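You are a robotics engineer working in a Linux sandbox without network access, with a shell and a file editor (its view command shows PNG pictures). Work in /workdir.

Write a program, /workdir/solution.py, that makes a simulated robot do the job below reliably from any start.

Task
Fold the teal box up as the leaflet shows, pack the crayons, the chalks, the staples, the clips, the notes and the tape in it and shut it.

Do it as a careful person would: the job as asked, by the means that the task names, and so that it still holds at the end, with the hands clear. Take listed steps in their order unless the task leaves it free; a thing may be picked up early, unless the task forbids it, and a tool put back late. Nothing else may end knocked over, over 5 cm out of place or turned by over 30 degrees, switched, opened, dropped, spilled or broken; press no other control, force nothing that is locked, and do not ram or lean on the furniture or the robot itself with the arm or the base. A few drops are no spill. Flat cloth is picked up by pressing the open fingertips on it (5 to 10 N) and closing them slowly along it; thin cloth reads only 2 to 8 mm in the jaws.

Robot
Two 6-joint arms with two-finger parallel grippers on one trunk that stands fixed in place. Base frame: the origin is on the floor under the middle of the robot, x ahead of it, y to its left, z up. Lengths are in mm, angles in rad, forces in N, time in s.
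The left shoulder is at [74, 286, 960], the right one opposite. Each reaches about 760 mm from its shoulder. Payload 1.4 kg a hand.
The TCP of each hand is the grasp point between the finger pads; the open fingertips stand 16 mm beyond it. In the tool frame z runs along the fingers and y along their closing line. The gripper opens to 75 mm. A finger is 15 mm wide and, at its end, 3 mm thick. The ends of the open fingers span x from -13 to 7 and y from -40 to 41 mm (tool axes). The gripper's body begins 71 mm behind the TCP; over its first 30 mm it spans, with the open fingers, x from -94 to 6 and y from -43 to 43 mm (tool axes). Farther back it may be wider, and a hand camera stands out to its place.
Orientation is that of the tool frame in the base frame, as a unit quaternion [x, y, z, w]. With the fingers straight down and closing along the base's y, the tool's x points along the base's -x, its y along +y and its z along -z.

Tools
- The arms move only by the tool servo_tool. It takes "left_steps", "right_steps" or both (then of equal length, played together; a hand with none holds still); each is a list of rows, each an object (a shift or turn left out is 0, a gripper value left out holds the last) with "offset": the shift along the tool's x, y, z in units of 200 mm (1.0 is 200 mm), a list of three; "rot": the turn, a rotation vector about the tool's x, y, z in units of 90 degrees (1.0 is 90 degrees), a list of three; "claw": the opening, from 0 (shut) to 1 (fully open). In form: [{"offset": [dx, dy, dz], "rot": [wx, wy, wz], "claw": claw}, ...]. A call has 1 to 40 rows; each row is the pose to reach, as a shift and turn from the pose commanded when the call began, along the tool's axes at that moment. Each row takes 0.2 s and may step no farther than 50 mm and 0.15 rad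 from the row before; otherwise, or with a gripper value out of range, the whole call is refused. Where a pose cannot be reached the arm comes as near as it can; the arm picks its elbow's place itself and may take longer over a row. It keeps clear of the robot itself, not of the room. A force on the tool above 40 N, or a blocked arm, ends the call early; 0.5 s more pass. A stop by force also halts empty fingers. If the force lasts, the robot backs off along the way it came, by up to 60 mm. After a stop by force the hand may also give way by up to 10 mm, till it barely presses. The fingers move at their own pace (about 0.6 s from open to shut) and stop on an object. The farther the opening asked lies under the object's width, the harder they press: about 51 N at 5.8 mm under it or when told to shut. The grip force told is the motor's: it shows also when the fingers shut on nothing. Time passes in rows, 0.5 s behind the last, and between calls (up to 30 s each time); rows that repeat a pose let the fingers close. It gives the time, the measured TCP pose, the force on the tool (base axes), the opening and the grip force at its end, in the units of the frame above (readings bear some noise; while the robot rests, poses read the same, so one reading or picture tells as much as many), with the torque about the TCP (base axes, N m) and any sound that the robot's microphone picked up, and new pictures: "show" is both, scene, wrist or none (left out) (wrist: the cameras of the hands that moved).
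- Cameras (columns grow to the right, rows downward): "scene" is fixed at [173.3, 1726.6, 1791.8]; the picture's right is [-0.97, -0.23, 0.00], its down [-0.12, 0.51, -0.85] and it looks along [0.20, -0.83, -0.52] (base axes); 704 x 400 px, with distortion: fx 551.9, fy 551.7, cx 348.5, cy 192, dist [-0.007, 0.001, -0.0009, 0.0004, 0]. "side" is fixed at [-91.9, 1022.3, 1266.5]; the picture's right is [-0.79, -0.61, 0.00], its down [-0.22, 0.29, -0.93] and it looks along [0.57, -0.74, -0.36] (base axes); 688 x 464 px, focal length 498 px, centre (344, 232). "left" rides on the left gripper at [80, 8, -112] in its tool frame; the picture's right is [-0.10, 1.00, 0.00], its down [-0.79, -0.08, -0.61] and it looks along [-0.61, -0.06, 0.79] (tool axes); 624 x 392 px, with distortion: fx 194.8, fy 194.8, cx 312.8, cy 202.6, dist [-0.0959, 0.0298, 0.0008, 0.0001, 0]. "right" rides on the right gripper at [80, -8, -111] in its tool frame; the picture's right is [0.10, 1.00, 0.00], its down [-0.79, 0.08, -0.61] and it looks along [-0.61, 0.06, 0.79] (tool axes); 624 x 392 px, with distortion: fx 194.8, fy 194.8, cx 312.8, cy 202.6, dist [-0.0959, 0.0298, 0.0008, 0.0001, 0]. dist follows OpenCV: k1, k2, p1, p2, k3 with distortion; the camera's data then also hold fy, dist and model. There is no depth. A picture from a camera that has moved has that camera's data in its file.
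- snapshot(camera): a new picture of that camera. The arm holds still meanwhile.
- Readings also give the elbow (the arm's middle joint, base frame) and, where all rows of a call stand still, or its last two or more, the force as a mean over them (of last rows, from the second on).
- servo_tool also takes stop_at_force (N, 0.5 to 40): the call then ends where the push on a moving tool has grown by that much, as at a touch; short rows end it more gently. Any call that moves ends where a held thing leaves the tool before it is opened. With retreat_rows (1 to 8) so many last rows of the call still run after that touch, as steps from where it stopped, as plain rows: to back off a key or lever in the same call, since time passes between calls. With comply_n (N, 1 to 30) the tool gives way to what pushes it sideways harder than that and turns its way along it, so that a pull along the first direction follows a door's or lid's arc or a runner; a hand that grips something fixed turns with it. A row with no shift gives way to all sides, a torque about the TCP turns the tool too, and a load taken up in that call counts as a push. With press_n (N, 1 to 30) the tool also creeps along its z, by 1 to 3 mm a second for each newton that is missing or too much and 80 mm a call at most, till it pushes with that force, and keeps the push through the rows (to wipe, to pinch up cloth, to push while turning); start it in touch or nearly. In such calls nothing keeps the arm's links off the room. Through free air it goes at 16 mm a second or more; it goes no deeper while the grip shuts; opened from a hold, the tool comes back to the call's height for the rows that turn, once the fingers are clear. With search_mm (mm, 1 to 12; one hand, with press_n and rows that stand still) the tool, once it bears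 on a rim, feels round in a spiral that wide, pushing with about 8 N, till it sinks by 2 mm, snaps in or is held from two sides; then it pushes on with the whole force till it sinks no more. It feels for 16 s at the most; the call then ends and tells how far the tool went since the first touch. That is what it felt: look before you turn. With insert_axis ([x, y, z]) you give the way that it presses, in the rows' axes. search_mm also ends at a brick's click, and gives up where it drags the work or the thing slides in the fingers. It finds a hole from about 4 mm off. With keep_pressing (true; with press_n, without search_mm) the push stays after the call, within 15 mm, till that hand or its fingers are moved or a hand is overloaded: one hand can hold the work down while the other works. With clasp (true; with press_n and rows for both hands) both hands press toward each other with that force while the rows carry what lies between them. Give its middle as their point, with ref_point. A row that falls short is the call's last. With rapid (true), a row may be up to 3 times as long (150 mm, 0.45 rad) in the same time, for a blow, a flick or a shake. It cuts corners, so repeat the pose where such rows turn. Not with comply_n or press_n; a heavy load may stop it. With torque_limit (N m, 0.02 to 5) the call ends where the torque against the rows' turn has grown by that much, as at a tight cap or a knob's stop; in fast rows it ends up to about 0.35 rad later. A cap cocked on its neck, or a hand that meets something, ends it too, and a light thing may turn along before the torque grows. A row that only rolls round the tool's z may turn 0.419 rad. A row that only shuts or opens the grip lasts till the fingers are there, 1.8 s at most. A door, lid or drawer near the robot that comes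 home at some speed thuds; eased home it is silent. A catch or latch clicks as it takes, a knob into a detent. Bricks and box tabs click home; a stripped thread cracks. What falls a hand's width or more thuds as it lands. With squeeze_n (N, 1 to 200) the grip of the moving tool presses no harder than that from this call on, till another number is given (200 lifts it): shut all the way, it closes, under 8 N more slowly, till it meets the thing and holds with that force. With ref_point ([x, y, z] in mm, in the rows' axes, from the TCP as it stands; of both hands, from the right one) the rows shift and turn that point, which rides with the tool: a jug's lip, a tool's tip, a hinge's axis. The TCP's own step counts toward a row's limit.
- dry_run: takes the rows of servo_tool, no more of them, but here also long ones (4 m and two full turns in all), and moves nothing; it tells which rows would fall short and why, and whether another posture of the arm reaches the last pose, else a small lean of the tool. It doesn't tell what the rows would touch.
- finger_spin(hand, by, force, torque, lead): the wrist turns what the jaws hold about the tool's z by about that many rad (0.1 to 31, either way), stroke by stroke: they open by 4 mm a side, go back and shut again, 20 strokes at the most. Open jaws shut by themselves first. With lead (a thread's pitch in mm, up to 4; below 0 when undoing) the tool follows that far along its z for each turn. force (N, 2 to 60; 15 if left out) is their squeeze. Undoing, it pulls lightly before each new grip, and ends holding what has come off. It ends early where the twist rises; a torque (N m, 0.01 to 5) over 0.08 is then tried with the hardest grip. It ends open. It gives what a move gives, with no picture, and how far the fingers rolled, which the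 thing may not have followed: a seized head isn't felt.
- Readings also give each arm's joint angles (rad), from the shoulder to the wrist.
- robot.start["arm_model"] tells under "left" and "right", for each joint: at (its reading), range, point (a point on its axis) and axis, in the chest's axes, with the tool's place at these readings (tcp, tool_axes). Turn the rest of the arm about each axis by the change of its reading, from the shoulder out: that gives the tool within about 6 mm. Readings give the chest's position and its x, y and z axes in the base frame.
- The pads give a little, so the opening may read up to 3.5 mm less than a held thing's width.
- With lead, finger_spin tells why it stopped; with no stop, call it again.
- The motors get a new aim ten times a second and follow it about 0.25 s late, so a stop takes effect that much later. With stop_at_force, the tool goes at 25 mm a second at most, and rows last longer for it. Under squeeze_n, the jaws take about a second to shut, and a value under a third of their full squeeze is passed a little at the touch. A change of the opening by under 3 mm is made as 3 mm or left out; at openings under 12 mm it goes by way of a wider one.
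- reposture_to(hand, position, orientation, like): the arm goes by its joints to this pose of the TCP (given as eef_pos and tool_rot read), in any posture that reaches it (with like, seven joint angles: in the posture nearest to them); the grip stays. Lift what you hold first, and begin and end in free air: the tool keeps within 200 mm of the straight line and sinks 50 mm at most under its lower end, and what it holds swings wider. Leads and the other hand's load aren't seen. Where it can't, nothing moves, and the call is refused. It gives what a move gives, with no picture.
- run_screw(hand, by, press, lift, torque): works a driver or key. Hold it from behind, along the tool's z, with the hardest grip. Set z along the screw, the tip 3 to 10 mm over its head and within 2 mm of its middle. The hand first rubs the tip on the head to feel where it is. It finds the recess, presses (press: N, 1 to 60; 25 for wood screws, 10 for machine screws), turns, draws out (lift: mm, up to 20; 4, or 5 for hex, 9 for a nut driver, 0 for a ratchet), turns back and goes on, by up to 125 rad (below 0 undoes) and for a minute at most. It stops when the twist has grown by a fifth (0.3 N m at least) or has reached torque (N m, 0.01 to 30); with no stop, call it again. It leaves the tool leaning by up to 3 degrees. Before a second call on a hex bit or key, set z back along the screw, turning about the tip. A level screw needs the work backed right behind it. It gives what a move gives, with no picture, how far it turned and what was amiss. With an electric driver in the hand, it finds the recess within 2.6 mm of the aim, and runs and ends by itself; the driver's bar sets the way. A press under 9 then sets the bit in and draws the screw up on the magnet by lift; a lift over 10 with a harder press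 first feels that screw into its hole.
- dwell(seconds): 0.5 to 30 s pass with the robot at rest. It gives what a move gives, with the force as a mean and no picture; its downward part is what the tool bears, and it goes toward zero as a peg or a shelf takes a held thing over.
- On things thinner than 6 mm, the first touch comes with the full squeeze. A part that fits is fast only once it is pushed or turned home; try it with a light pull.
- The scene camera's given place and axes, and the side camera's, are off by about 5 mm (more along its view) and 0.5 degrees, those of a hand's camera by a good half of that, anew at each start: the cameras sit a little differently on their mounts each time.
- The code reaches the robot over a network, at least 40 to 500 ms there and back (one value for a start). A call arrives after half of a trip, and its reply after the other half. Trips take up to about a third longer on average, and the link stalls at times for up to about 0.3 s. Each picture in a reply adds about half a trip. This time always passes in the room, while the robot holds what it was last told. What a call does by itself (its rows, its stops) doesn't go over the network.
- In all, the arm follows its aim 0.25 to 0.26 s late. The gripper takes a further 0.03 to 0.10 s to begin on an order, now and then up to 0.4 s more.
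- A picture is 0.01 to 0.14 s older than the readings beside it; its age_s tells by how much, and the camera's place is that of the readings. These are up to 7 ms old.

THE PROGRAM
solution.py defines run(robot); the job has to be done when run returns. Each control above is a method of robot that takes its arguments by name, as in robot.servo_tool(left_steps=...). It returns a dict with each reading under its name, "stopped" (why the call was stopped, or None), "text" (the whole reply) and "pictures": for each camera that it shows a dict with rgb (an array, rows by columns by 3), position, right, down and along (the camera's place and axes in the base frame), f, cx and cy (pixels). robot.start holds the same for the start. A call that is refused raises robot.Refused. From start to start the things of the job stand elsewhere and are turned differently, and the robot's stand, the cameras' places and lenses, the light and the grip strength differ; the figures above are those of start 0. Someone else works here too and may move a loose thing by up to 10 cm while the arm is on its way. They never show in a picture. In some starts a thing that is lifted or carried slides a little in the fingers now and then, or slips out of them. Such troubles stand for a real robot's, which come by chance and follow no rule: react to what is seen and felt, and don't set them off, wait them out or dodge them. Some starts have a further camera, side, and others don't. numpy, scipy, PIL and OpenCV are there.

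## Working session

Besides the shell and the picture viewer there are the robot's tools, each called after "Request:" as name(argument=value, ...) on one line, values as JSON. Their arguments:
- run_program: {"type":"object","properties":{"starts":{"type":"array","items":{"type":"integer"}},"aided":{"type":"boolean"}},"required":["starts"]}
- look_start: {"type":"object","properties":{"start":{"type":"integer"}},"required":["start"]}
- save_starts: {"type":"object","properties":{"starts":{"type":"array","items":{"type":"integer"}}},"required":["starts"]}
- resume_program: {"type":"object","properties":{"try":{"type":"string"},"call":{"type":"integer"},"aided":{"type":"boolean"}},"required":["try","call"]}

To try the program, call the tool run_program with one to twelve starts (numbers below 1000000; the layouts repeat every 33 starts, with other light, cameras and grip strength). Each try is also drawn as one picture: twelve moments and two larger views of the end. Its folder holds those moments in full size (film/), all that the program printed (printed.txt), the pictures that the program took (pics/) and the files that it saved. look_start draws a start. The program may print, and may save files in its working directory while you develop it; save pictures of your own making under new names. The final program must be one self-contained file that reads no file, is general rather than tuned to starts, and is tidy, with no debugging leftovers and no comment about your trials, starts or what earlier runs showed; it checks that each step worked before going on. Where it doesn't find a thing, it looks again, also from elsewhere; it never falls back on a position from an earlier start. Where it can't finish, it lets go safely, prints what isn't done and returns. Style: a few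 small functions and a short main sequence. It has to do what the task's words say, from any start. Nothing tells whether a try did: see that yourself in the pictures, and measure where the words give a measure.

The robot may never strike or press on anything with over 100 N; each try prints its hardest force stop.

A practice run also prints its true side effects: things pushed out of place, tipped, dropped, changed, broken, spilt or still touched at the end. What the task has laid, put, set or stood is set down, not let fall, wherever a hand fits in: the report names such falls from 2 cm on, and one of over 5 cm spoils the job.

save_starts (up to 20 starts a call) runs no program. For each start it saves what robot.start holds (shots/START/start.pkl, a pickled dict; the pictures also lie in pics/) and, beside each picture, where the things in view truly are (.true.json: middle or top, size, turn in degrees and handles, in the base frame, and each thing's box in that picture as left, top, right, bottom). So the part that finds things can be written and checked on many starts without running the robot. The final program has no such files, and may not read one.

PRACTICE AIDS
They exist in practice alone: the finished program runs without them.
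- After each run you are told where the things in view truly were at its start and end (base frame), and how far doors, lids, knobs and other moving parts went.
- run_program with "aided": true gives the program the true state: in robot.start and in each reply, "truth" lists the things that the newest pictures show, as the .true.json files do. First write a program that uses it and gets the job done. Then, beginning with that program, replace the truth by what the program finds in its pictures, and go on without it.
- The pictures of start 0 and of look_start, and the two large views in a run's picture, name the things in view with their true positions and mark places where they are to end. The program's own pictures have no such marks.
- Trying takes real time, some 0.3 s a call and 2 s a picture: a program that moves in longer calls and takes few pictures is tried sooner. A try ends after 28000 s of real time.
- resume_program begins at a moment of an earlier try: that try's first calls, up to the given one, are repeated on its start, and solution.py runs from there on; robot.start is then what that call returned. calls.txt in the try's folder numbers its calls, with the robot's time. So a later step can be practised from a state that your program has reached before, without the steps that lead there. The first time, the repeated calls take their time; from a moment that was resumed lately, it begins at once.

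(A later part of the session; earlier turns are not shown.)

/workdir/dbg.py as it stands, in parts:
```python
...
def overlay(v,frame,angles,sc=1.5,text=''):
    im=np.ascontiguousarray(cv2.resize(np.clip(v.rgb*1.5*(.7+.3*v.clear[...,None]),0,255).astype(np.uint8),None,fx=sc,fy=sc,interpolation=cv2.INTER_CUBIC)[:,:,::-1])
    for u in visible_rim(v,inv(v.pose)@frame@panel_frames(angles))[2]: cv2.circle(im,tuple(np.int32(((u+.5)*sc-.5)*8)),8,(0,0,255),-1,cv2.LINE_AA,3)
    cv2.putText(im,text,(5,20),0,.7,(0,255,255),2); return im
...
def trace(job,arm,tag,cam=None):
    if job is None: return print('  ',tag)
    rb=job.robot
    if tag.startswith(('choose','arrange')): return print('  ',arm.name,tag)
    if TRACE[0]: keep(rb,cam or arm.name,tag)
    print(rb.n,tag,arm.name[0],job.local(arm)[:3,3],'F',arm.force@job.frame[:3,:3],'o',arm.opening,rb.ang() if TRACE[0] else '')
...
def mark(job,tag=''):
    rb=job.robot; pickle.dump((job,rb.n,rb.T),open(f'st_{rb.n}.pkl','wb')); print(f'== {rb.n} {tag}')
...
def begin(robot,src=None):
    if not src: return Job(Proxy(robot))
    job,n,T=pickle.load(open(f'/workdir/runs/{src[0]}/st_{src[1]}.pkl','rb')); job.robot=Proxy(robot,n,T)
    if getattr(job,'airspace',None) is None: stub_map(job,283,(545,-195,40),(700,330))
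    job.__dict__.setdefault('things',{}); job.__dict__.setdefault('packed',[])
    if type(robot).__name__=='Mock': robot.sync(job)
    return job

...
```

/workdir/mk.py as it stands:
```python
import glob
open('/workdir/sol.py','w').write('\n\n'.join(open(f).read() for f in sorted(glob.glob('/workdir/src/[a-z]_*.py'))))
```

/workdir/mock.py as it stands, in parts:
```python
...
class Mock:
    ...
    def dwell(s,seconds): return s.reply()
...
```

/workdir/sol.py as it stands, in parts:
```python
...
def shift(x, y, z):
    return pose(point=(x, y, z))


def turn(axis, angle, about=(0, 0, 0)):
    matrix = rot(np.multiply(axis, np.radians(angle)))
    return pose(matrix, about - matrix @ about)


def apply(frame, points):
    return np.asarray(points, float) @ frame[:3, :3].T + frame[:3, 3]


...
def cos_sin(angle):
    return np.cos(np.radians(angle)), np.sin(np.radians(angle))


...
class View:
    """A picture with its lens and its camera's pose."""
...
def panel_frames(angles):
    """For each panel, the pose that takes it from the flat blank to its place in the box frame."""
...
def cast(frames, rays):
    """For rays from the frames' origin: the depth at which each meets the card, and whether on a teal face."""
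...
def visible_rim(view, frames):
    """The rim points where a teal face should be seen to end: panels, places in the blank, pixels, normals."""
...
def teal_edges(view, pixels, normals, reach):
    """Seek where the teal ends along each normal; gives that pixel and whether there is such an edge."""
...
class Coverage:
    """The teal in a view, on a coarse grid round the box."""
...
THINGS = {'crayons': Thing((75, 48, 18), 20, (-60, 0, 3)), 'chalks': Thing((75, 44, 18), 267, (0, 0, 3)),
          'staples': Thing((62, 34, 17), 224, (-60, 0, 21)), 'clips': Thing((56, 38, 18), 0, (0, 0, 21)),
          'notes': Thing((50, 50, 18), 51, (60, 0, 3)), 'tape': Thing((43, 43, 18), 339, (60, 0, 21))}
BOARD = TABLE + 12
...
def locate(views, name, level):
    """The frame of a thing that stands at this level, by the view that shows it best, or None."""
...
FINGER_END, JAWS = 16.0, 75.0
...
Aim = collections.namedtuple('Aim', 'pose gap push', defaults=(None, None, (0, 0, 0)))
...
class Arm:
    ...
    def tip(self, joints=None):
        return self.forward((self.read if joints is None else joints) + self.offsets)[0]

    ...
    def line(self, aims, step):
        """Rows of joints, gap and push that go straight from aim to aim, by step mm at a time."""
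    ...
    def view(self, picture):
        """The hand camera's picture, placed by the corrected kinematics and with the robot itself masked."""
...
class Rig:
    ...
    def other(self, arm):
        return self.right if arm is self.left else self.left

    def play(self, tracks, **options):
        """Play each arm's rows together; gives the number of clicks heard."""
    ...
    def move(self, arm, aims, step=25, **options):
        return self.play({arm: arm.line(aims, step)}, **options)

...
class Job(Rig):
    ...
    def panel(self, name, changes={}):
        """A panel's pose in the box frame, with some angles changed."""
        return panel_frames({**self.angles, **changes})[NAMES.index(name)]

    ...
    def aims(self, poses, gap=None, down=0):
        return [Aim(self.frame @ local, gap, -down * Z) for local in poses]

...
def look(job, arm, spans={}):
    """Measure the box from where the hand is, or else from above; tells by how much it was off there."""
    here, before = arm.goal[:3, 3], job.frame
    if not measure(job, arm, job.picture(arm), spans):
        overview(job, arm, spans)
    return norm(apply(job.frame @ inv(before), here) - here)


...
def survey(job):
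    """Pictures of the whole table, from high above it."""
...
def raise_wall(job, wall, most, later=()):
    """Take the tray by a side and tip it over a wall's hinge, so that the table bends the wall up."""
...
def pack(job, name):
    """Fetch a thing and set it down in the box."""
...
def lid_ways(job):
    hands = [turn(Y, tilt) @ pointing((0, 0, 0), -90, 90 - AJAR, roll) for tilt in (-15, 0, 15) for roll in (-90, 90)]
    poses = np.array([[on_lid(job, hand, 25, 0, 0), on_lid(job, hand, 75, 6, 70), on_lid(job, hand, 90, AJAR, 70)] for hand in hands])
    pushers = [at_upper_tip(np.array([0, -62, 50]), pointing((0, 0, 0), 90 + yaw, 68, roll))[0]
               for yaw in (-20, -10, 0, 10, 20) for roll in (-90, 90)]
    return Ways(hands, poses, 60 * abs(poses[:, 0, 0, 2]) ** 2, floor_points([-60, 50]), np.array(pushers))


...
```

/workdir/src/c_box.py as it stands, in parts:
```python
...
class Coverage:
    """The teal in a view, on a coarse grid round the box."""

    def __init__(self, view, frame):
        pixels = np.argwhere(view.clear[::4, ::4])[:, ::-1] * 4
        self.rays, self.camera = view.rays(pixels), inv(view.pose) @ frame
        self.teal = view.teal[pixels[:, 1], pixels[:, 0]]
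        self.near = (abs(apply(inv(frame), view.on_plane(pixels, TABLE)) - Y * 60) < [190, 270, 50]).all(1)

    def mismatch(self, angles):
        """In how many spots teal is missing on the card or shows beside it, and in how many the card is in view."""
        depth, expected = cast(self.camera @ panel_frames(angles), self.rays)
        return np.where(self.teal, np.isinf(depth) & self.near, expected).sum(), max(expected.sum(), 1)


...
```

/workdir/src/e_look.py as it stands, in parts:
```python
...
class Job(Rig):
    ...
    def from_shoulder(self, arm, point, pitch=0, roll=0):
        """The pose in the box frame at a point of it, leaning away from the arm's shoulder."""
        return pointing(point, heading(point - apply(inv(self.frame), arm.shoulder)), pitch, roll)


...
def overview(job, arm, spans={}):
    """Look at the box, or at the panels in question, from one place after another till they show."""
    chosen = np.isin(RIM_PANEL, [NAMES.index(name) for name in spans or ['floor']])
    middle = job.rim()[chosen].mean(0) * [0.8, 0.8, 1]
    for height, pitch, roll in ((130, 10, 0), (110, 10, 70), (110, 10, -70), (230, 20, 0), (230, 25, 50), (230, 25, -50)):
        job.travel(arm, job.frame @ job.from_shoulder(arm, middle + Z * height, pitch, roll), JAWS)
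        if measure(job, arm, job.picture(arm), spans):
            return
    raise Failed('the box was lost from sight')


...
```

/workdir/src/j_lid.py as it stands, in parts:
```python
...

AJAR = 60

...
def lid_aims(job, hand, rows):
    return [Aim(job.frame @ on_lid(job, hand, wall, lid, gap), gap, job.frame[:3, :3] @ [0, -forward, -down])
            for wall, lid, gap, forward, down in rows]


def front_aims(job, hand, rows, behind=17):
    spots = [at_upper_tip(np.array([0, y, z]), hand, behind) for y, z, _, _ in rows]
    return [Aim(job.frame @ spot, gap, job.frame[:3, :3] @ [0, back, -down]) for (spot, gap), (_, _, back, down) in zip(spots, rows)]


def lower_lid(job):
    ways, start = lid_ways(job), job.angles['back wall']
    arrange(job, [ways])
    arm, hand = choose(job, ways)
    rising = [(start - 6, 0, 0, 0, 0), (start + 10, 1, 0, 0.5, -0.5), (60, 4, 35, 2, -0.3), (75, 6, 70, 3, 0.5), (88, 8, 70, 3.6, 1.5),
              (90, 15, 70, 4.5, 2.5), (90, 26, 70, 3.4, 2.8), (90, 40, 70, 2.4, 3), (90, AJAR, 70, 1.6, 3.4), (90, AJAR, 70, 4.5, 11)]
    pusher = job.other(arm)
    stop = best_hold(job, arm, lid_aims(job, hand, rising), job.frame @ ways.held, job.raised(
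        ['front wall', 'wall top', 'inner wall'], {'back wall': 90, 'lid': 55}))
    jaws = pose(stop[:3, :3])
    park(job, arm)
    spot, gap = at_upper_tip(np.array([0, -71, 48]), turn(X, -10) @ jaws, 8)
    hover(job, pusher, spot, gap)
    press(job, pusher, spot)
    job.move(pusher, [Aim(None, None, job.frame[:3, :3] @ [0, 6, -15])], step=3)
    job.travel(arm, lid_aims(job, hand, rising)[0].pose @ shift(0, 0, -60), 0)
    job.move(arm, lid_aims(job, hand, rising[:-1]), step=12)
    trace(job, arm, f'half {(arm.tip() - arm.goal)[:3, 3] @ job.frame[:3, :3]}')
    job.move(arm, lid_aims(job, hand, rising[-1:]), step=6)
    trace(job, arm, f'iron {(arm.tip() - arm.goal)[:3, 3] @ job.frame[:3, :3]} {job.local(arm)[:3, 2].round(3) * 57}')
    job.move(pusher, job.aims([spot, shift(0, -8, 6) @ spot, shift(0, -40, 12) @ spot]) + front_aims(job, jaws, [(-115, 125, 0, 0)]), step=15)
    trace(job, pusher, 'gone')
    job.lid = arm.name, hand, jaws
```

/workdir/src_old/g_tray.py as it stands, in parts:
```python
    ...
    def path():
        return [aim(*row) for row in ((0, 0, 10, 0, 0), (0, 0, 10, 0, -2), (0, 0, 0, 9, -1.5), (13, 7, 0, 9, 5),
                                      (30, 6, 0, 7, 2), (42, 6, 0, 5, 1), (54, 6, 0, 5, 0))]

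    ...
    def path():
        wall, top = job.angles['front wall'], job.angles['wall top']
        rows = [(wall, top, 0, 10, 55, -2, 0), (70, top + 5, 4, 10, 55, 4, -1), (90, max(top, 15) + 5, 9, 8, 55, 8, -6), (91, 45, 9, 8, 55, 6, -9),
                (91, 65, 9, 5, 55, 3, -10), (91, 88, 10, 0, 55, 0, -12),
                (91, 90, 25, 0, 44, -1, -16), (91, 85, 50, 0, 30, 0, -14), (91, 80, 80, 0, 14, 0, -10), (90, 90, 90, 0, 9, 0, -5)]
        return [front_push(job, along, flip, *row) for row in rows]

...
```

```bash
cd /workdir && python3 - <<'E'
s=open('src/j_lid.py').read()
s=s.replace("AJAR = 60","AJAR = 68").replace("(90, AJAR, 70, 1.6, 3.4), (90, AJAR, 70, 4.5, 11)]","(90, 55, 70, 1.6, 3.4), (90, AJAR, 70, 1.2, 3.6), (90, AJAR, 70, 3, 10)]")
s=s.replace("job.aims([spot, shift(0, -8, 6) @ spot, shift(0, -40, 12) @ spot]) + front_aims(job, jaws, [(-115, 125, 0, 0)])","job.aims([spot, shift(0, -8, 5) @ spot, shift(0, -40, 8) @ spot]) + front_aims(job, jaws, [(-112, 105, 0, 0)])")
open('src/j_lid.py','w').write(s)
E
cat > solution.py <<'E'
import sys; sys.path.insert(0,'/workdir')
from dbg import *
def run(robot):
    job=begin(robot,('075_start15',728)); rb=job.robot
    lower_lid(job); mark(job)
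    W=getattr(job,job.lid[0]); H=job.other(W); hand,jaws=job.lid[1:]
    lid,rest=AJAR,job.angles['tuck']
    def at(t):
        slope=t-90+lid; a=max(0,58-slope); F=max(410/(max(rest/.6+15,100)-rest)*(t-rest),0)/29/cos_sin(slope+a)[1]
        return (*apply(job.panel('tuck',{'back wall':90,'lid':lid,'tuck':t}),[0,287,0])[1:],*np.multiply(cos_sin(a),F))
    job.move(H,front_aims(job,jaws,[at(rest-25)]),step=15)
    trace(job,H,'ready')
    for row in [at(t) for t in (rest,rest+14,rest+28,rest+42,rest+56)]+[(-58,68,18,0),(-58,58,17,3),(-58,50,16,6)]:
        job.play({H:H.line(front_aims(job,jaws,[row]),3),W:W.line(lid_aims(job,hand,[(90,AJAR,70,np.clip(row[2]*.8+1,3,12),10+row[2]/5)]),3)})
        trace(job,H,f'{np.round(row)} {(H.tip()-H.goal)[:3,3]@job.frame[:3,:3]} W {(W.tip()-W.goal)[:3,3]@job.frame[:3,:3]}')
    mark(job)
E
python3 mk.py && python3 mock.py 15 2>&1 | head -3
```

```text
   left choose 19
   right choose hold [  1.5  -70.54  28.69] [-0.16  0.91 -0.37] hands 92 walls 12 room 0.37
736 half [ 11.13 -10.49  -8.7 ] l [11.13 23.09 55.55] F [0. 0. 0.] o 70.0 
```

Request:
resume_program(try="075_start15", call=728, aided=true)

```text
start 15: the program ran to its end; ended at 1595 s after 33 calls; force stops 0; side effects: pack front is still touched; pack lid is still touched; pack notes was dropped, not set down; notes was let fall 13 cm into its place; picture: runs/081_start15/film.png
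truly, at the start (base frame, mm): teal box middle [409.0, 184.0, 741.0], turned -99.0 degrees; crayons middle [448.0, -168.0, 761.0], turned 40.0 degrees; teal box inside top [410.0, 183.0, 743.0], turned -99.0 degrees; chalks middle [532.0, -97.0, 761.0], turned 40.0 degrees; staples middle [504.0, -235.0, 760.0], turned 40.0 degrees; clips middle [589.0, -165.0, 761.0], turned 40.0 degrees; notes middle [561.0, -303.0, 761.0], turned 40.0 degrees; tape middle [645.0, -232.0, 761.0], turned 40.0 degrees; teal box right front ear middle [290.0, 73.0, 741.0], turned to -0.0 degrees (shut 90.0, open 0.0); teal box right side middle [387.0, 56.0, 741.0], turned to 0.0 degrees (shut 90.0, open 0.0); teal box front wall middle [313.0, 200.0, 741.0], turned to -0.0 degrees (shut 90.0, open 0.0); teal box wall top middle [288.0, 204.0, 741.0], turned to -0.0 degrees (shut 90.0, open 0.0); teal box inner wall middle [263.0, 208.0, 741.0], turned to -0.0 degrees (shut 90.0, open 0.0); teal box right back ear middle [482.0, 41.0, 741.0], turned to 0.0 degrees (shut 90.0, open 0.0); teal box back wall middle [504.0, 168.0, 741.0], turned to -0.0 degrees (shut 90.0, open 0.0); teal box left front ear middle [332.0, 327.0, 741.0], turned to -0.0 degrees (shut 90.0, open 0.0)
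truly, at the end (base frame, mm): teal box middle [369.0, 115.0, 741.0], turned -15.0 degrees; staples middle [309.0, 135.0, 769.0], turned 75.0 degrees; clips middle [373.0, 119.0, 770.0], turned 74.0 degrees; teal box lid flap middle [347.0, 35.0, 786.0], turned to 21.1 degrees (shut 90.0, open 0.0); teal box front wall middle [349.0, 43.0, 764.0], turned to 90.5 degrees (shut 90.0, open 0.0); teal box wall top middle [350.0, 47.0, 787.0], turned to 87.4 degrees (shut 90.0, open 0.0); teal box inner wall middle [351.0, 50.0, 765.0], turned to 91.6 degrees (shut 90.0, open 0.0); teal box lid middle [370.0, 118.0, 789.0], turned to 86.0 degrees (shut 90.0, open 0.0); teal box back wall middle [388.0, 185.0, 764.0], turned to 91.7 degrees (shut 90.0, open 0.0); teal box left back ear middle [304.0, 194.0, 764.0], turned to 116.3 degrees (shut 90.0, open 0.0); teal box left lid wing middle [270.0, 142.0, 772.0], turned to 87.5 degrees (shut 90.0, open 0.0); teal box left side middle [266.0, 143.0, 764.0], turned to 89.6 degrees (shut 90.0, open 0.0); order board middle [547.0, -200.0, 746.0], turned 40.0 degrees
truly, parts that move: teal box right front ear turns from 90 (shut) to 0 (open) degrees: -0 at the start, -0 to -0 on the way, -0 at the end; teal box right side turns from 90 (shut) to 0 (open) degrees: 0 at the start, 0 to 91.2 on the way, 91.2 at the end; teal box front wall turns from 90 (shut) to 0 (open) degrees: -0 at the start, -0 to 90.6 on the way, 90.5 at the end; teal box wall top turns from 90 (shut) to 0 (open) degrees: -0 at the start, -0 to 87.6 on the way, 87.4 at the end; teal box inner wall turns from 90 (shut) to 0 (open) degrees: -0 at the start, -0 to 92.9 on the way, 91.6 at the end; teal box right back ear turns from 90 (shut) to 0 (open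) degrees: 0 at the start, 0 to 90.2 on the way, 90.2 at the end; teal box back wall turns from 90 (shut) to 0 (open) degrees: -0 at the start, -0 to 91.7 on the way, 91.7 at the end; teal box left front ear turns from 90 (shut) to 0 (open) degrees: -0 at the start, -0 to -0 on the way, -0 at the end
   left choose 19
   right choose hold [  1.5 -70.5  28.7] [-0.2  0.9 -0.4] hands 92 walls 12 room 0.37
732 seer ok 0.81/0.04 d[-1.3  1.3 -1.3] fw:90 wt:90 iw:90 bw:33 tuck:42 rs:90 rfe:90 rbe:92 rw:96 ls:90 lfe:90 lbe:91 lw:89 | wt:86 fw:89 iw:93 rs:91 ls:90 llw:87 lf:42 rbe:88 box 369,113,741 -16 t0
739 half [-1.7  2.9  3. ] l [-1.7 36.5 67.2] F [1.6 4.2 9.4] o 69.8 wt:88 fw:91 iw:92 lid:67 lf:43 bw:91 lbe:90 rbe:90 box 369,114,741 -16 t0
741 iron [-1.5  2.6  2. ] [ -0.5 -21.1 -53. ] l [-1.5 36.2 66.3] F [ 1.   4.7 14.4] o 69.8 wt:88 fw:91 iw:92 lid:68 lf:43 bw:91 lbe:90 rbe:90 box 369,114,741 -16 t0
743 gone r [   2.2 -121.4   83.9] F [0.6 0.8 0.3] o 45.9 lid:68 bw:91 lf:43 wt:88 fw:89 iw:92 lbe:90 rbe:90 llw:87 rlw:94 box 369,114,741 -16 t0
== 743 
745 ready r [  2.2 -92.8  80.9] F [-0.6 -1.7  1.2] o 45.9 lf:43 lid:68 wt:88 bw:91 fw:89 iw:92 lbe:90 rbe:90 llw:87 box 369,114,741 -16 t0
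747 [-83.  89.   0.   0.] [1.5 0.1 0.8] W [-2.   1.8  1.9] r [  3.  -91.2  68.8] F [-1.4 -1.6  2.2] o 45.9 lf:44 lid:68 wt:88 fw:89 bw:91 iw:92 lbe:90 rbe:90 llw:87 box 369,114,741 -16 t0
749 [-80.  83.   4.   2.] [3.3 3.3 0.9] W [-1.6  1.7  1.6] r [  4.8 -85.1  62.2] F [ 0.7 -2.4  2. ] o 45.9 lf:50 wt:88 lid:71 fw:89 iw:92 bw:91 lbe:90 rbe:90 llw:87 box 369,114,741 -16 t0
751 [-75.  77.   8.   1.] [6.3 9.9 9.2] W [-1.3  0.2  1.7] r [  7.8 -74.   64.7] F [-1.6 -2.   0.5] o 45.9 lf:46 wt:88 lid:73 fw:89 iw:92 bw:91 lbe:90 llw:87 rlw:94 box 369,113,741 -16 t0
753 [-70.  72.  12.   0.] [ 6.5  9.2 12.6] W [-2.  -0.9  1.5] r [  8.  -68.9  63.6] F [ -0.2 -10.7   1.5] o 46.2 lf:43 wt:87 lid:74 fw:90 iw:92 bw:91 lbe:92 llw:87 rlw:94 box 369,113,741 -16 t0
755 [-63.  69.  14.   0.] [5.  3.6 4.5] W [-1.6 -2.   1.5] r [  6.5 -67.8  52.5] F [ -2.  -13.3   1.4] o 46.5 lf:43 wt:87 fw:91 iw:92 lid:79 bw:91 lbe:105 llw:88 rlw:94 ls:90 box 369,113,741 -16 t0
757 [-58  68  18   0] [ 5.   0.6 -1.7] W [-1.6 -1.7  1.4] r [  6.5 -65.9  44.9] F [ -1.5 -18.    2. ] o 46.5 lf:43 wt:87 fw:91 iw:92 lid:82 bw:92 lbe:112 llw:88 ls:90 rlw:94 box 369,114,741 -16 t0
759 [-58  58  17   3] [ 5.4  1.  -2.1] W [-1.6 -1.4  1.3] r [  6.9 -65.5  34.6] F [ -2.2 -20.3   5.7] o 47.1 lf:28 wt:87 fw:90 iw:92 lid:86 bw:92 lbe:113 llw:88 ls:90 rlw:94 box 369,114,741 -16 t0
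761 [-58  50  16   6] [5.3 1.8 4.7] W [-1.5 -1.   1.5] r [  6.8 -64.7  33.3] F [  0.5 -19.9  11. ] o 47.4 lf:21 fw:90 wt:87 iw:92 lid:86 bw:92 lbe:116 llw:88 ls:90 rlw:94 box 369,115,741 -15 t0
== 761
```

```bash
cd /workdir; ls runs/078_start15/pics | head; cat > mis.py <<'E'
import sys,json,glob; from dbg import *
from PIL import Image
def load(run,n):
    P,clear,before,r,T,tip=pickle.load(open(f'runs/{run}/m_{n:03d}.pkl','rb'))
    cam=glob.glob(f'runs/{run}/k_{n:03d}_*.jpg')[0].split('_')[-1][:-4]
    fs=sorted(glob.glob(f'runs/{run}/pics/*_{cam}.json')); best=None
    for f in fs:
        j=json.load(open(f)); d=norm(np.array(j['position'])-P[:3,3])
        j['rgb']=np.array(Image.open(f[:-5]+'.png').convert('RGB')); 
        if d<60:
            k=cv2.imread(glob.glob(f'runs/{run}/k_{n:03d}_*.jpg')[0])[:,:,::-1].astype(float); e=np.median(abs(k-np.clip(j['rgb']*1.5,0,255)))+abs(k-np.clip(j['rgb']*1.5,0,255)).mean()
            if best is None or e<best[0]: best=e,j
    v=View(best[1]); v.pose=P; v.clear=np.unpackbits(clear)[:v.teal.size].reshape(v.teal.shape); return v,before,r,T,tip
def show(v,frame,angles):
    c=Coverage(v,frame); px=np.argwhere(v.clear[::4,::4])[:,::-1]*4; d,e=cast(c.camera@panel_frames(angles),c.rays)
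    im=overlay(v,frame,angles,1)
    for p in px[~c.teal&e]: cv2.circle(im,tuple(map(int,p)),1,(0,255,255),-1)
    for p in px[c.teal&np.isinf(d)&c.near]: cv2.circle(im,tuple(map(int,p)),1,(255,0,255),-1)
    panels,flat,pix,nr=visible_rim(v,c.camera@panel_frames(angles)); good=teal_edges(v,pix,nr,2)[1]
    for p in pix[good]: cv2.circle(im,tuple(map(int,p)),1,(0,255,0),-1)
    return im
if __name__=='__main__':
    ims=[]
    for a in sys.argv[1:]:
        run,n=a.split(':'); run=glob.glob(f'runs/{run}*')[0][5:]; v,before,r,T,tip=load(run,int(n)); ims.append(show(v,r[0],r[1]))
    ims+=[ims[0]*0]*(len(ims)%2); cv2.imwrite('v/a.png',np.vstack([np.hstack(ims[i:i+2]) for i in range(0,len(ims),2)]))
E
python3 mis.py 078:732 075:698 075:720 080:745
```

```text
812_right.json
812_right.png
816_right.json
816_right.png
821_right.json
821_right.png
824_right.json
824_right.png
826_right.json
826_right.png
```

View /workdir/v/a.png

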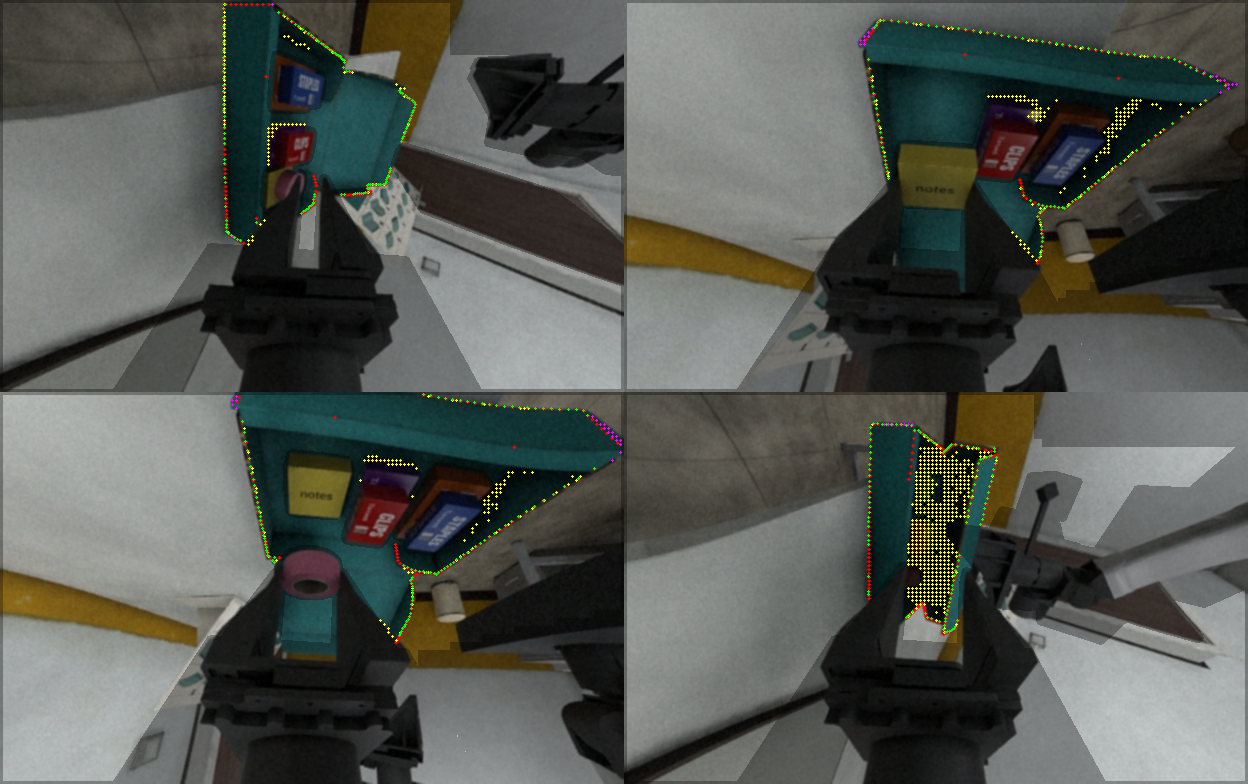

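```bash
cd /workdir && python3 - <<'E'
s=open('src/c_box.py').read()
s=s.replace('''        self.teal = view.teal[pixels[:, 1], pixels[:, 0]]
''','''        possible = cv2.morphologyEx(np.uint8(view.teal | (view.value < 0.16)), cv2.MORPH_CLOSE, np.ones((9, 9), np.uint8))
        self.teal, self.other = view.teal[pixels[:, 1], pixels[:, 0]], possible[pixels[:, 1], pixels[:, 0]] == 0
''').replace("return np.where(self.teal, np.isinf(depth) & self.near, expected).sum(), max(expected.sum(), 1)",
"return (expected & self.other | self.teal & np.isinf(depth) & self.near).sum(), max(expected.sum(), 1)").replace('"""The teal in a view, on a coarse grid round the box."""','"""Where a view shows teal, and where neither that nor shadow or print, on a coarse grid."""')
open('src/c_box.py','w').write(s)
s=open('src/e_look.py').read()
s=s.replace("job.from_shoulder(arm, middle + Z * height, pitch, roll), JAWS)","job.from_shoulder(arm, middle + Z * height, pitch, roll))")
open('src/e_look.py','w').write(s)
E
python3 mk.py; sed -i 's/for p in px\[~c.teal&e\]/for p in px[c.other\&e]/; s/    im=overlay(v,frame,angles,1)/    im=overlay(v,frame,angles,1); print(np.divide(*c.mismatch(angles)))/' mis.py; python3 mis.py 078:732 075:698 075:720 080:745; grep -n "==\|tuck" runs/065*/printed.txt | tail -22 | cut -c1-170; cat runs/071*/solution.py
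```

```text
0.05377906976744186
0.03894230769230769
0.028485110056107037
0.0605759682224429
32:== 411 
39:== 428 
46:== 445 
55:== 472 
60:== 486 
65:== 500 
70:== 512 
77:== 529 
81:543 seel ok 0.90/0.02 d[ 1.5 -6.3 -1.3] fw:90 wt:90 iw:90 tuck:22 rs:90 rfe:90 rbe:86 rw:94 ls:90 lfe:90 lbe:90 lw:87 | lf:24 llw:87 rlw:94 lbe:89 rbe:89 ls:90 box 346
82:== 543 
84:546 seel ok 0.87/0.02 d[-1.   1.3  0.2] fw:90 wt:90 iw:90 tuck:22 rs:90 rfe:90 rbe:86 rw:94 ls:90 lfe:90 lbe:90 lw:87 | lf:24 llw:87 rlw:94 lbe:89 rbe:89 ls:90 box 346
86:555 seel ok 0.88/0.02 d[ 3.  -6.1 -0.1] fw:90 wt:90 iw:90 tuck:69 rs:90 rfe:90 rbe:86 rw:94 ls:90 lfe:90 lbe:90 lw:87 | lf:70 llw:87 rlw:94 lbe:88 rbe:89 ls:90 box 346
87:== 555 
89:558 seel ok 0.92/0.01 d[-1.   0.8 -1.3] fw:90 wt:90 iw:90 tuck:68 rs:90 rfe:90 rbe:87 rw:94 ls:90 lfe:90 lbe:90 lw:88 | lf:70 llw:87 rlw:94 lbe:88 rbe:89 ls:90 box 346
92:569 seel ok 0.87/0.04 d[ -2.5 -20.    0.8] fw:90 wt:90 iw:90 tuck:92 rs:90 rfe:90 rbe:86 rw:94 ls:90 lfe:90 lbe:90 lw:88 | lf:92 llw:87 rlw:94 lbe:88 rbe:89 ls:90 box 
93:== 569 
95:572 seel ok 0.84/0.03 d[4.8 2.6 2.5] fw:90 wt:90 iw:90 tuck:93 rs:90 rfe:90 rbe:86 rw:94 ls:90 lfe:90 lbe:91 lw:88 | rs:92 wt:86 rbe:89 iw:93 fw:89 lbe:88 ls:90 box 34
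96:579 seel ok 0.87/0.03 d[3.2 5.8 0.7] fw:90 wt:90 iw:90 tuck:92 rs:90 rfe:90 rbe:86 rw:94 ls:90 lfe:90 lbe:91 lw:88 | rs:91 wt:86 rbe:89 iw:93 fw:89 lbe:88 ls:90 box 42
98:582 seel ok 0.83/0.02 d[-3.8  4.3 -7.8] fw:90 wt:90 iw:90 tuck:91 rs:90 rfe:90 rbe:88 rw:95 ls:90 lfe:90 lbe:91 lw:88 | ls:90 lbe:88 wt:86 iw:93 fw:89 rbe:89 rs:91 box
100:591 seel BAD 0.83/0.02 d[4.4 3.5 0.3] fw:90 wt:90 iw:90 bw:33 tuck:91 rs:90 rfe:90 rbe:90 rw:95 ls:90 lfe:90 lbe:91 lw:88 | ls:90 lbe:88 wt:86 iw:93 fw:89 bw:33 llw:8
101:594 seel ok 0.87/0.01 d[ 0.4 -4.3  5.4] fw:90 wt:90 iw:90 bw:32 tuck:91 rs:90 rfe:90 rbe:88 rw:95 ls:90 lfe:90 lbe:91 lw:88 | bw:33 lbe:88 lf:91 llw:87 rbe:88 rlw:94 
102:== 594 
import sys; sys.path.insert(0,'/workdir')
from dbg import *
def run(robot):
    job=begin(robot,('065_start15',543)); rb=job.robot
    crease(job,'tuck',88,38)
    raise_wall(job,'back wall',80,[lid_ways(job)])
    arrange(job,[lid_ways(job)]); mark(job,'ready')
    lower_lid(job); mark(job,'iron')
    print(job.local(getattr(job,job.lid[0])))
```

```bash
cd /workdir && cat > solution.py <<'E'
import sys; sys.path.insert(0,'/workdir')
from dbg import *
def run(robot):
    job=begin(robot,('065_start15',555)); rb=job.robot; TRACE[0]=0; VERB[0]=0
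    if type(robot).__name__=='Mock': job.things={k:shift(*rb.T[k]['centre'][:2],BOARD)@turn(Z,rb.T[k]['yaw']) for k in THINGS}
    else:
        V=survey(job); job.things={k:locate(V,k,BOARD) for k in THINGS}
    raise_wall(job,'back wall',80,[lid_ways(job)])
    for name in THINGS: pack(job,name)
    TRACE[0]=type(robot).__name__!='Mock'
    lower_lid(job); mark(job)
    W=getattr(job,job.lid[0]); H=job.other(W); hand,jaws=job.lid[1:]
    lid,rest=AJAR,job.angles['tuck']
    def at(t):
        slope=t-90+lid; a=max(0,70-slope); F=max(410/(max(rest/.6+15,100)-rest)*(t-rest),0)/29/cos_sin(slope+a)[1]
        return (*apply(job.panel('tuck',{'back wall':90,'lid':lid,'tuck':t}),[0,287,0])[1:],*np.multiply(cos_sin(a),F))
    job.move(H,front_aims(job,jaws,[at(rest-25)]),step=15)
    trace(job,H,'ready')
    for row in [at(t) for t in (rest,(2*rest+104)/3,(rest+208)/3,104)]+[(-58,66,12,1),(-58,58,12,3),(-58,50,12,6)]:
        job.play({H:H.line(front_aims(job,jaws,[row]),3),W:W.line(lid_aims(job,hand,[(90,AJAR,70,np.clip(row[2]*.8+1,3,12),10+row[2]/5)]),3)})
        trace(job,H,f'{np.round(row)} {(H.tip()-H.goal)[:3,3]@job.frame[:3,:3]} W {(W.tip()-W.goal)[:3,3]@job.frame[:3,:3]}')
    mark(job)
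E
python3 mk.py && python3 mock.py 15 2>&1 | grep "arrange\|hold\|rows\|Error"; python3 mis.py 078:732 075:698
```

```text
   left arrange 225 -> [408 220 -15] [28. 22.]
   left arrange 180 -> [358 115 -15] [ 0.  1.  0.  2.  1.  3. 19.]
   right choose hold [  3.11 -70.54  27.65] [-0.32  0.87 -0.37] hands 91 walls 12 room 0.49
rows 978
0.05377906976744186
0.03894230769230769
```

View /workdir/v/a.png

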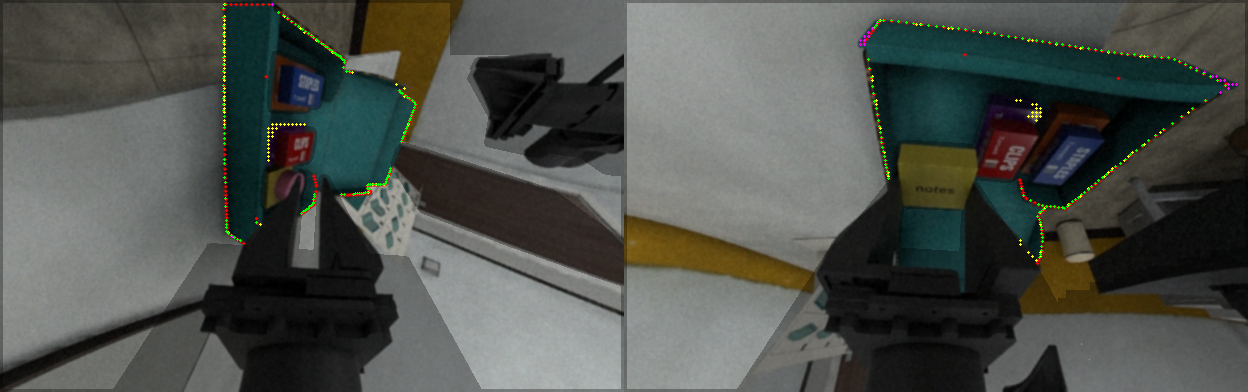

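Request:
resume_program(try="065_start15", call=555, aided=true)

```text
start 15: the program ran to its end; ended at 1595 s after 191 calls; force stops 0; side effects: pack front is still touched; pack lid is still touched; pack flap is still touched; picture: runs/082_start15/film.png
truly, at the start (base frame, mm): teal box middle [409.0, 184.0, 741.0], turned -99.0 degrees; crayons middle [448.0, -168.0, 761.0], turned 40.0 degrees; teal box inside top [410.0, 183.0, 743.0], turned -99.0 degrees; chalks middle [532.0, -97.0, 761.0], turned 40.0 degrees; staples middle [504.0, -235.0, 760.0], turned 40.0 degrees; clips middle [589.0, -165.0, 761.0], turned 40.0 degrees; notes middle [561.0, -303.0, 761.0], turned 40.0 degrees; tape middle [645.0, -232.0, 761.0], turned 40.0 degrees; teal box right front ear middle [290.0, 73.0, 741.0], turned to -0.0 degrees (shut 90.0, open 0.0); teal box right side middle [387.0, 56.0, 741.0], turned to 0.0 degrees (shut 90.0, open 0.0); teal box front wall middle [313.0, 200.0, 741.0], turned to -0.0 degrees (shut 90.0, open 0.0); teal box wall top middle [288.0, 204.0, 741.0], turned to -0.0 degrees (shut 90.0, open 0.0); teal box inner wall middle [263.0, 208.0, 741.0], turned to -0.0 degrees (shut 90.0, open 0.0); teal box right back ear middle [482.0, 41.0, 741.0], turned to 0.0 degrees (shut 90.0, open 0.0); teal box back wall middle [504.0, 168.0, 741.0], turned to -0.0 degrees (shut 90.0, open 0.0); teal box left front ear middle [332.0, 327.0, 741.0], turned to -0.0 degrees (shut 90.0, open 0.0)
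truly, at the end (base frame, mm): teal box middle [364.0, 46.0, 741.0], turned -16.0 degrees; crayons middle [306.0, 60.0, 752.0], turned 75.0 degrees; teal box inside top [364.0, 48.0, 743.0], turned -16.0 degrees; chalks middle [361.0, 47.0, 752.0], turned 74.0 degrees; staples middle [304.0, 63.0, 769.0], turned 74.0 degrees; clips middle [364.0, 50.0, 770.0], turned 74.0 degrees; notes middle [420.0, 34.0, 752.0], turned 74.0 degrees; tape middle [421.0, 34.0, 770.0], turned 85.0 degrees; teal box front wall middle [344.0, -26.0, 764.0], turned to 89.4 degrees (shut 90.0, open 0.0); teal box inner wall middle [346.0, -19.0, 765.0], turned to 90.4 degrees (shut 90.0, open 0.0); teal box wall top middle [345.0, -22.0, 787.0], turned to 88.6 degrees (shut 90.0, open 0.0); teal box lid middle [366.0, 54.0, 811.0], turned to 68.1 degrees (shut 90.0, open 0.0); teal box lid flap middle [348.0, -12.0, 817.0], turned to 95.9 degrees (shut 90.0, open 0.0); teal box back wall middle [384.0, 117.0, 764.0], turned to 91.3 degrees (shut 90.0, open 0.0); teal box left back ear middle [302.0, 130.0, 764.0], turned to 106.0 degrees (shut 90.0, open 0.0); teal box right back ear middle [460.0, 85.0, 764.0], turned to 106.0 degrees (shut 90.0, open 0.0)
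truly, parts that move: teal box right front ear turns from 90 (shut) to 0 (open) degrees: -0 at the start, -0 to -0 on the way, -0 at the end; teal box right side turns from 90 (shut) to 0 (open) degrees: 0 at the start, 0 to 91.6 on the way, 90 at the end; teal box front wall turns from 90 (shut) to 0 (open) degrees: -0 at the start, -0 to 90.6 on the way, 89.4 at the end; teal box wall top turns from 90 (shut) to 0 (open) degrees: -0 at the start, -0 to 88.8 on the way, 88.6 at the end; teal box inner wall turns from 90 (shut) to 0 (open) degrees: -0 at the start, -0 to 93 on the way, 90.4 at the end; teal box right back ear turns from 90 (shut) to 0 (open) degrees: 0 at the start, 0 to 106 on the way, 106 at the end; teal box back wall turns from 90 (shut) to 0 (open) degrees: -0 at the start, -0.8 to 91.3 on the way, 91.3 at the end; teal box left front ear turns from 90 (shut) to 0 (open) degrees: -0 at the start, -0 to -0 on the way, -0 at the end
7  6.8] o 61.4 
677 set [-1.6 -3.5  0.3] r [-1.6  0.5 26.3] F [-0.8 -3.3  7.6] o 37.5 
== 681 
   right choose 0
   locate notes 0.6 [ 557. -295.   41.] [0.6]
686 touch [-3.  -0.1 -0.8] r [ 281.9 -285.    12.4] F [1.  1.  8.3] o 74.4 
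694 set [-2.2 -1.3  2.7] r [57.8  0.1  9.1] F [0.2 1.3 6.3] o 49.6 
== 698 
   right choose 2
   locate tape 0.3 [ 641. -222.   62.] [0.3]
703 touch [-2.9  0.  -1.1] r [ 346.4 -189.8   11.7] F [-4.1 -1.5  8.2] o 66.7 
711 set [-2.1 -1.   1.1] r [57.9  3.  27.1] F [-0.2 -2.3  4.7] o 42.8 
== 715 
   left choose 19
   right choose hold [  3.1 -70.5  27.6] [-0.3  0.9 -0.4] hands 92 walls 12 room 0.40
726 half [0.4 3.9 5.2] l [ 0.4 37.5 69.5] F [-0.5  3.6  8.8] o 69.8 wt:87 fw:91 iw:92 lid:67 lf:70 bw:91 lbe:90 rbe:90 box 364,47,741 -16 t0
728 iron [-0.4  3.4  3.8] [ -0.2 -21.7 -52.7] l [-0.4 37.  68.1] F [ 0.   7.7 14.6] o 69.8 wt:89 fw:90 iw:90 lid:67 lf:70 bw:91 lbe:90 rbe:90 box 364,47,741 -16 t0
730 gone r [   2.4 -121.6   80.1] F [ 1.8  0.2 -0.8] o 48.0 lid:68 bw:91 lf:68 wt:89 fw:89 iw:90 lbe:90 rbe:90 box 364,46,741 -16 t0
== 730 
732 ready r [  2.6 -91.4  65.6] F [-0.8 -1.1  2. ] o 48.0 lid:68 lf:68 wt:89 fw:89 iw:90 bw:91 lbe:90 rbe:90 box 364,46,741 -16 t0
734 [-76.  77.   0.   0.] [-0.4 -0.6  0. ] W [-0.4  2.8  2.9] r [  2.7 -85.   55. ] F [-1.3 -1.4  1.3] o 48.0 wt:89 lid:69 lf:73 fw:89 iw:90 bw:91 lbe:90 rbe:90 box 364,46,741 -16 t0
736 [-71.  73.   3.   1.] [1.  1.7 0. ] W [-0.7  1.8  3. ] r [  4.1 -78.   51. ] F [-0.5 -3.   2.6] o 48.0 wt:89 fw:89 lid:69 lf:90 iw:90 bw:91 lbe:90 rbe:90 box 364,46,741 -16 t0
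738 [-66.  70.   6.   0.] [1.8 3.3 4.6] W [-1.   1.2  2.8] r [  4.9 -70.9  52.6] F [-2.9 -6.5  2. ] o 48.0 wt:89 fw:89 lf:105 iw:90 lid:69 bw:91 lbe:90 rbe:90 box 364,46,741 -16 t0
740 [-60.  69.   8.   0.] [ 1.4 -0.8 -1.3] W [-0.9  0.3  3.2] r [  4.5 -69.1  44.8] F [-2.3 -9.7  2.3] o 48.0 wt:89 fw:89 iw:90 lid:69 lf:110 bw:91 lbe:90 rbe:90 box 364,46,741 -16 t0
742 [-58  66  12   1] [ 0.8 -1.7 -6.1] W [-0.7 -0.8  3.3] r [  3.9 -68.2  37.5] F [ -1.4 -12.9   1. ] o 48.4 wt:89 fw:90 iw:90 lid:69 lf:113 bw:91 lbe:93 rbe:93 box 364,46,741 -16 t0
744 [-58  58  12   3] [ 1.6 -1.  -7.9] W [-0.6 -0.6  3.2] r [  4.7 -67.5  27.7] F [ -2.5 -13.    6.1] o 48.0 fw:89 iw:90 wt:89 lid:68 lf:99 bw:91 lbe:100 rbe:100 box 364,46,741 -16 t0
746 [-58  50  12   6] [ 2.3 -1.7 -1.5] W [-0.6 -0.6  3.2] r [  5.4 -68.2  26.1] F [ -1.1 -15.7   9.9] o 47.7 fw:89 iw:90 wt:89 lid:68 lf:96 bw:91 lbe:106 rbe:106 box 364,46,741 -16 t0
== 746
```

```bash
cd /workdir; sed -i 's/return \[Aim(job.frame @ on_lid(job, hand, wall, lid, gap), gap,/return [Aim(job.frame @ on_lid(job, turn(X, max(lid - AJAR, 0)) @ hand, wall, lid, gap), gap,/' src/j_lid.py && cat > solution.py <<'E'
import sys; sys.path.insert(0,'/workdir')
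from dbg import *
def run(robot):
    job=begin(robot,('082_start15',730)); rb=job.robot
    W=getattr(job,job.lid[0]); H=job.other(W); hand,jaws=job.lid[1:]
    def both(row,lid,fw,down):
        job.play({H:H.line(front_aims(job,jaws,row),3),W:W.line(lid_aims(job,hand,[(90,lid,70,fw,down)]),3)})
        trace(job,H,f'{np.round(row[-1])} {(H.tip()-H.goal)[:3,3]@job.frame[:3,:3]} W {(W.tip()-W.goal)[:3,3]@job.frame[:3,:3]} {W.force@job.frame[:3,:3]}')
    job.move(H,front_aims(job,jaws,[(-86,92,0,0),(-77,79,0,0)]),step=10)
    both([(-71,75,3,1),(-66,72,6,1),(-60,72,8,0),(-58,73,12,0)],AJAR,10,12)
    both([(-58,62,12,0)],75,10,18)
    both([(-58,53,12,0)],82,10,22)
    both([(-62,53,3,0),(-75,55,0,0)],82,4,22)
    job.move(H,front_aims(job,jaws,[(-110,65,0,0),(-120,130,0,0)]),step=15)
    mark(job)
    for lid in (88,94):
        job.move(W,lid_aims(job,hand,[(90,lid,70,3,24)]),step=3); trace(job,H,f'home {W.force@job.frame[:3,:3]}')
    job.move(W,lid_aims(job,hand,[(90,90,70,0,0)])); job.move(W,[Aim(shift(0,0,8)@W.goal),Aim(shift(0,0,100)@W.goal)]); trace(job,H,'off')
    for i in range(3): rb.dwell(seconds=25); trace(job,H,'wait')
    job.angles.update({'back wall':90,'lid':90,'tuck':90}); look(job,W,{'lid':(30,92)}); mark(job)
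E
python3 mk.py && python3 mock.py 15 2>&1 | tail -1
```

```text
rows 87
```

Request:
resume_program(try="082_start15", call=730, aided=true)

```text
start 15: the program crashed; ended at 1745 s after 43 calls; force stops 0; side effects: none; picture: runs/083_start15/film.png
truly, at the start (base frame, mm): teal box middle [409.0, 184.0, 741.0], turned -99.0 degrees; crayons middle [448.0, -168.0, 761.0], turned 40.0 degrees; teal box inside top [410.0, 183.0, 743.0], turned -99.0 degrees; chalks middle [532.0, -97.0, 761.0], turned 40.0 degrees; staples middle [504.0, -235.0, 760.0], turned 40.0 degrees; clips middle [589.0, -165.0, 761.0], turned 40.0 degrees; notes middle [561.0, -303.0, 761.0], turned 40.0 degrees; tape middle [645.0, -232.0, 761.0], turned 40.0 degrees; teal box right front ear middle [290.0, 73.0, 741.0], turned to -0.0 degrees (shut 90.0, open 0.0); teal box right side middle [387.0, 56.0, 741.0], turned to 0.0 degrees (shut 90.0, open 0.0); teal box front wall middle [313.0, 200.0, 741.0], turned to -0.0 degrees (shut 90.0, open 0.0); teal box wall top middle [288.0, 204.0, 741.0], turned to -0.0 degrees (shut 90.0, open 0.0); teal box inner wall middle [263.0, 208.0, 741.0], turned to -0.0 degrees (shut 90.0, open 0.0); teal box right back ear middle [482.0, 41.0, 741.0], turned to 0.0 degrees (shut 90.0, open 0.0); teal box back wall middle [504.0, 168.0, 741.0], turned to -0.0 degrees (shut 90.0, open 0.0); teal box left front ear middle [332.0, 327.0, 741.0], turned to -0.0 degrees (shut 90.0, open 0.0)
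truly, at the end (base frame, mm): teal box middle [364.0, 46.0, 741.0], turned -16.0 degrees; crayons middle [306.0, 60.0, 752.0], turned 75.0 degrees; teal box inside top [364.0, 48.0, 743.0], turned -16.0 degrees; chalks middle [361.0, 47.0, 752.0], turned 74.0 degrees; staples middle [304.0, 64.0, 769.0], turned 74.0 degrees; notes middle [420.0, 34.0, 752.0], turned 74.0 degrees; tape middle [421.0, 34.0, 770.0], turned 85.0 degrees; teal box wall top middle [344.0, -22.0, 787.0], turned to 88.5 degrees (shut 90.0, open 0.0); teal box front wall middle [344.0, -26.0, 764.0], turned to 89.3 degrees (shut 90.0, open 0.0); teal box lid flap middle [347.0, -14.0, 771.0], turned to 87.5 degrees (shut 90.0, open 0.0); teal box inner wall middle [346.0, -19.0, 765.0], turned to 90.6 degrees (shut 90.0, open 0.0); teal box lid middle [366.0, 53.0, 788.0], turned to 91.8 degrees (shut 90.0, open 0.0); teal box right lid wing middle [462.0, 22.0, 771.0], turned to 94.1 degrees (shut 90.0, open 0.0); teal box right side middle [466.0, 17.0, 764.0], turned to 90.0 degrees (shut 90.0, open 0.0); teal box left lid wing middle [266.0, 78.0, 771.0], turned to 87.7 degrees (shut 90.0, open 0.0); teal box left side middle [261.0, 75.0, 764.0], turned to 90.0 degrees (shut 90.0, open 0.0)
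truly, parts that move: teal box right front ear turns from 90 (shut) to 0 (open) degrees: -0 at the start, -0 to -0 on the way, -0 at the end; teal box right side turns from 90 (shut) to 0 (open) degrees: 0 at the start, 0 to 91.6 on the way, 90 at the end; teal box front wall turns from 90 (shut) to 0 (open) degrees: -0 at the start, -0 to 90.6 on the way, 89.3 at the end; teal box wall top turns from 90 (shut) to 0 (open) degrees: -0 at the start, -0 to 88.8 on the way, 88.5 at the end; teal box inner wall turns from 90 (shut) to 0 (open) degrees: -0 at the start, -0 to 93 on the way, 90.6 at the end; teal box right back ear turns from 90 (shut) to 0 (open) degrees: 0 at the start, 0 to 90.2 on the way, 89.4 at the end; teal box back wall turns from 90 (shut) to 0 (open) degrees: -0 at the start, -0.8 to 90.8 on the way, 87.1 at the end; teal box left front ear turns from 90 (shut) to 0 (open) degrees: -0 at the start, -0 to 90.1 on the way, 89.6 at the end
.6 -1.2] o 48.0 wt:88 fw:89 lid:92 lf:88 iw:91 bw:87 lfe:90 lbe:89 box 364,46,741 -16 t0
751 wait r [   2.6 -128.8  107.1] F [ 0.6  0.6 -1.2] o 48.0 wt:88 fw:89 lid:92 lf:88 iw:91 bw:87 lfe:90 lbe:89 box 364,46,741 -16 t0
753 wait r [   2.6 -128.8  107.1] F [ 0.6  0.6 -1.2] o 48.0 wt:88 fw:89 lid:92 lf:88 iw:91 bw:87 lfe:90 lbe:89 box 364,46,741 -16 t0
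755 seel BAD 0.85/0.11 d[-0.  0. -0.] fw:90 wt:90 iw:90 bw:90 lid:85 tuck:90 rs:90 rfe:90 rbe:91 rw:95 ls:90 lfe:90 lbe:91 lw:88 | wt:88 fw:89 lid:92 lf:88 iw:91 bw:87 lbe:89 rbe:89 box 364,46,741 -16 t0
758 seel BAD 0.96/0.14 d[-0.  0. -0.] fw:90 wt:90 iw:90 bw:90 lid:88 tuck:90 rs:90 rfe:90 rbe:91 rw:95 ls:90 lfe:90 lbe:91 lw:88 | wt:88 fw:89 lf:88 iw:91 lid:92 bw:87 llw:88 lbe:89 box 364,46,741 -16 t0
761 seel BAD 0.80/0.14 d[-0.  0. -0.] fw:90 wt:90 iw:90 bw:90 lid:84 tuck:90 rs:90 rfe:90 rbe:91 rw:95 ls:90 lfe:90 lbe:91 lw:88 | wt:88 fw:89 lf:88 lid:92 iw:91 bw:87 llw:88 lbe:89 box 364,46,741 -16 t0
764 seel BAD 0.87/0.11 d[-0.  0. -0.] fw:90 wt:90 iw:90 bw:90 lid:89 tuck:90 rs:90 rfe:90 rbe:91 rw:95 ls:90 lfe:90 lbe:91 lw:88 | wt:88 fw:89 lf:88 iw:91 lid:92 bw:87 llw:88 lbe:89 box 364,46,741 -16 t0
767 seel BAD 0.77/0.15 d[-0.  0. -0.] fw:90 wt:90 iw:90 bw:90 lid:88 tuck:90 rs:90 rfe:90 rbe:91 rw:95 ls:90 lfe:90 lbe:91 lw:88 | wt:88 fw:89 lf:88 iw:91 lid:92 rlw:94 rs:90 llw:88 box 364,46,741 -16 t0
770 seel BAD 0.95/0.12 d[-0.  0. -0.] fw:90 wt:90 iw:90 bw:90 lid:87 tuck:90 rs:90 rfe:90 rbe:91 rw:95 ls:90 lfe:90 lbe:91 lw:88 | wt:88 fw:89 lf:88 iw:91 lid:92 rlw:94 rs:90 llw:88 box 364,46,741 -16 t0
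773 seel BAD 0.63/0.14 d[-0.  0. -0.] fw:90 wt:90 iw:90 bw:90 lid:85 tuck:90 rs:90 rfe:90 rbe:91 rw:95 ls:90 lfe:90 lbe:91 lw:88 | wt:88 fw:89 lf:88 iw:91 lid:92 rlw:94 rs:90 llw:88 box 364,46,741 -16 t0
Traceback (most recent call last):
  File "solution.py", line 20, in run
    job.angles.update({'back wall':90,'lid':90,'tuck':90}); look(job,W,{'lid':(30,92)}); mark(job)
                                                            ~~~~^^^^^^^^^^^^^^^^^^^^^^^
  File "/workdir/sol.py", line 777, in look
    overview(job, arm, spans)
    ~~~~~~~~^^^^^^^^^^^^^^^^^
  File "/workdir/sol.py", line 770, in overview
    raise Failed('the box was lost from sight')
sol.Failed: the box was lost from sight
```

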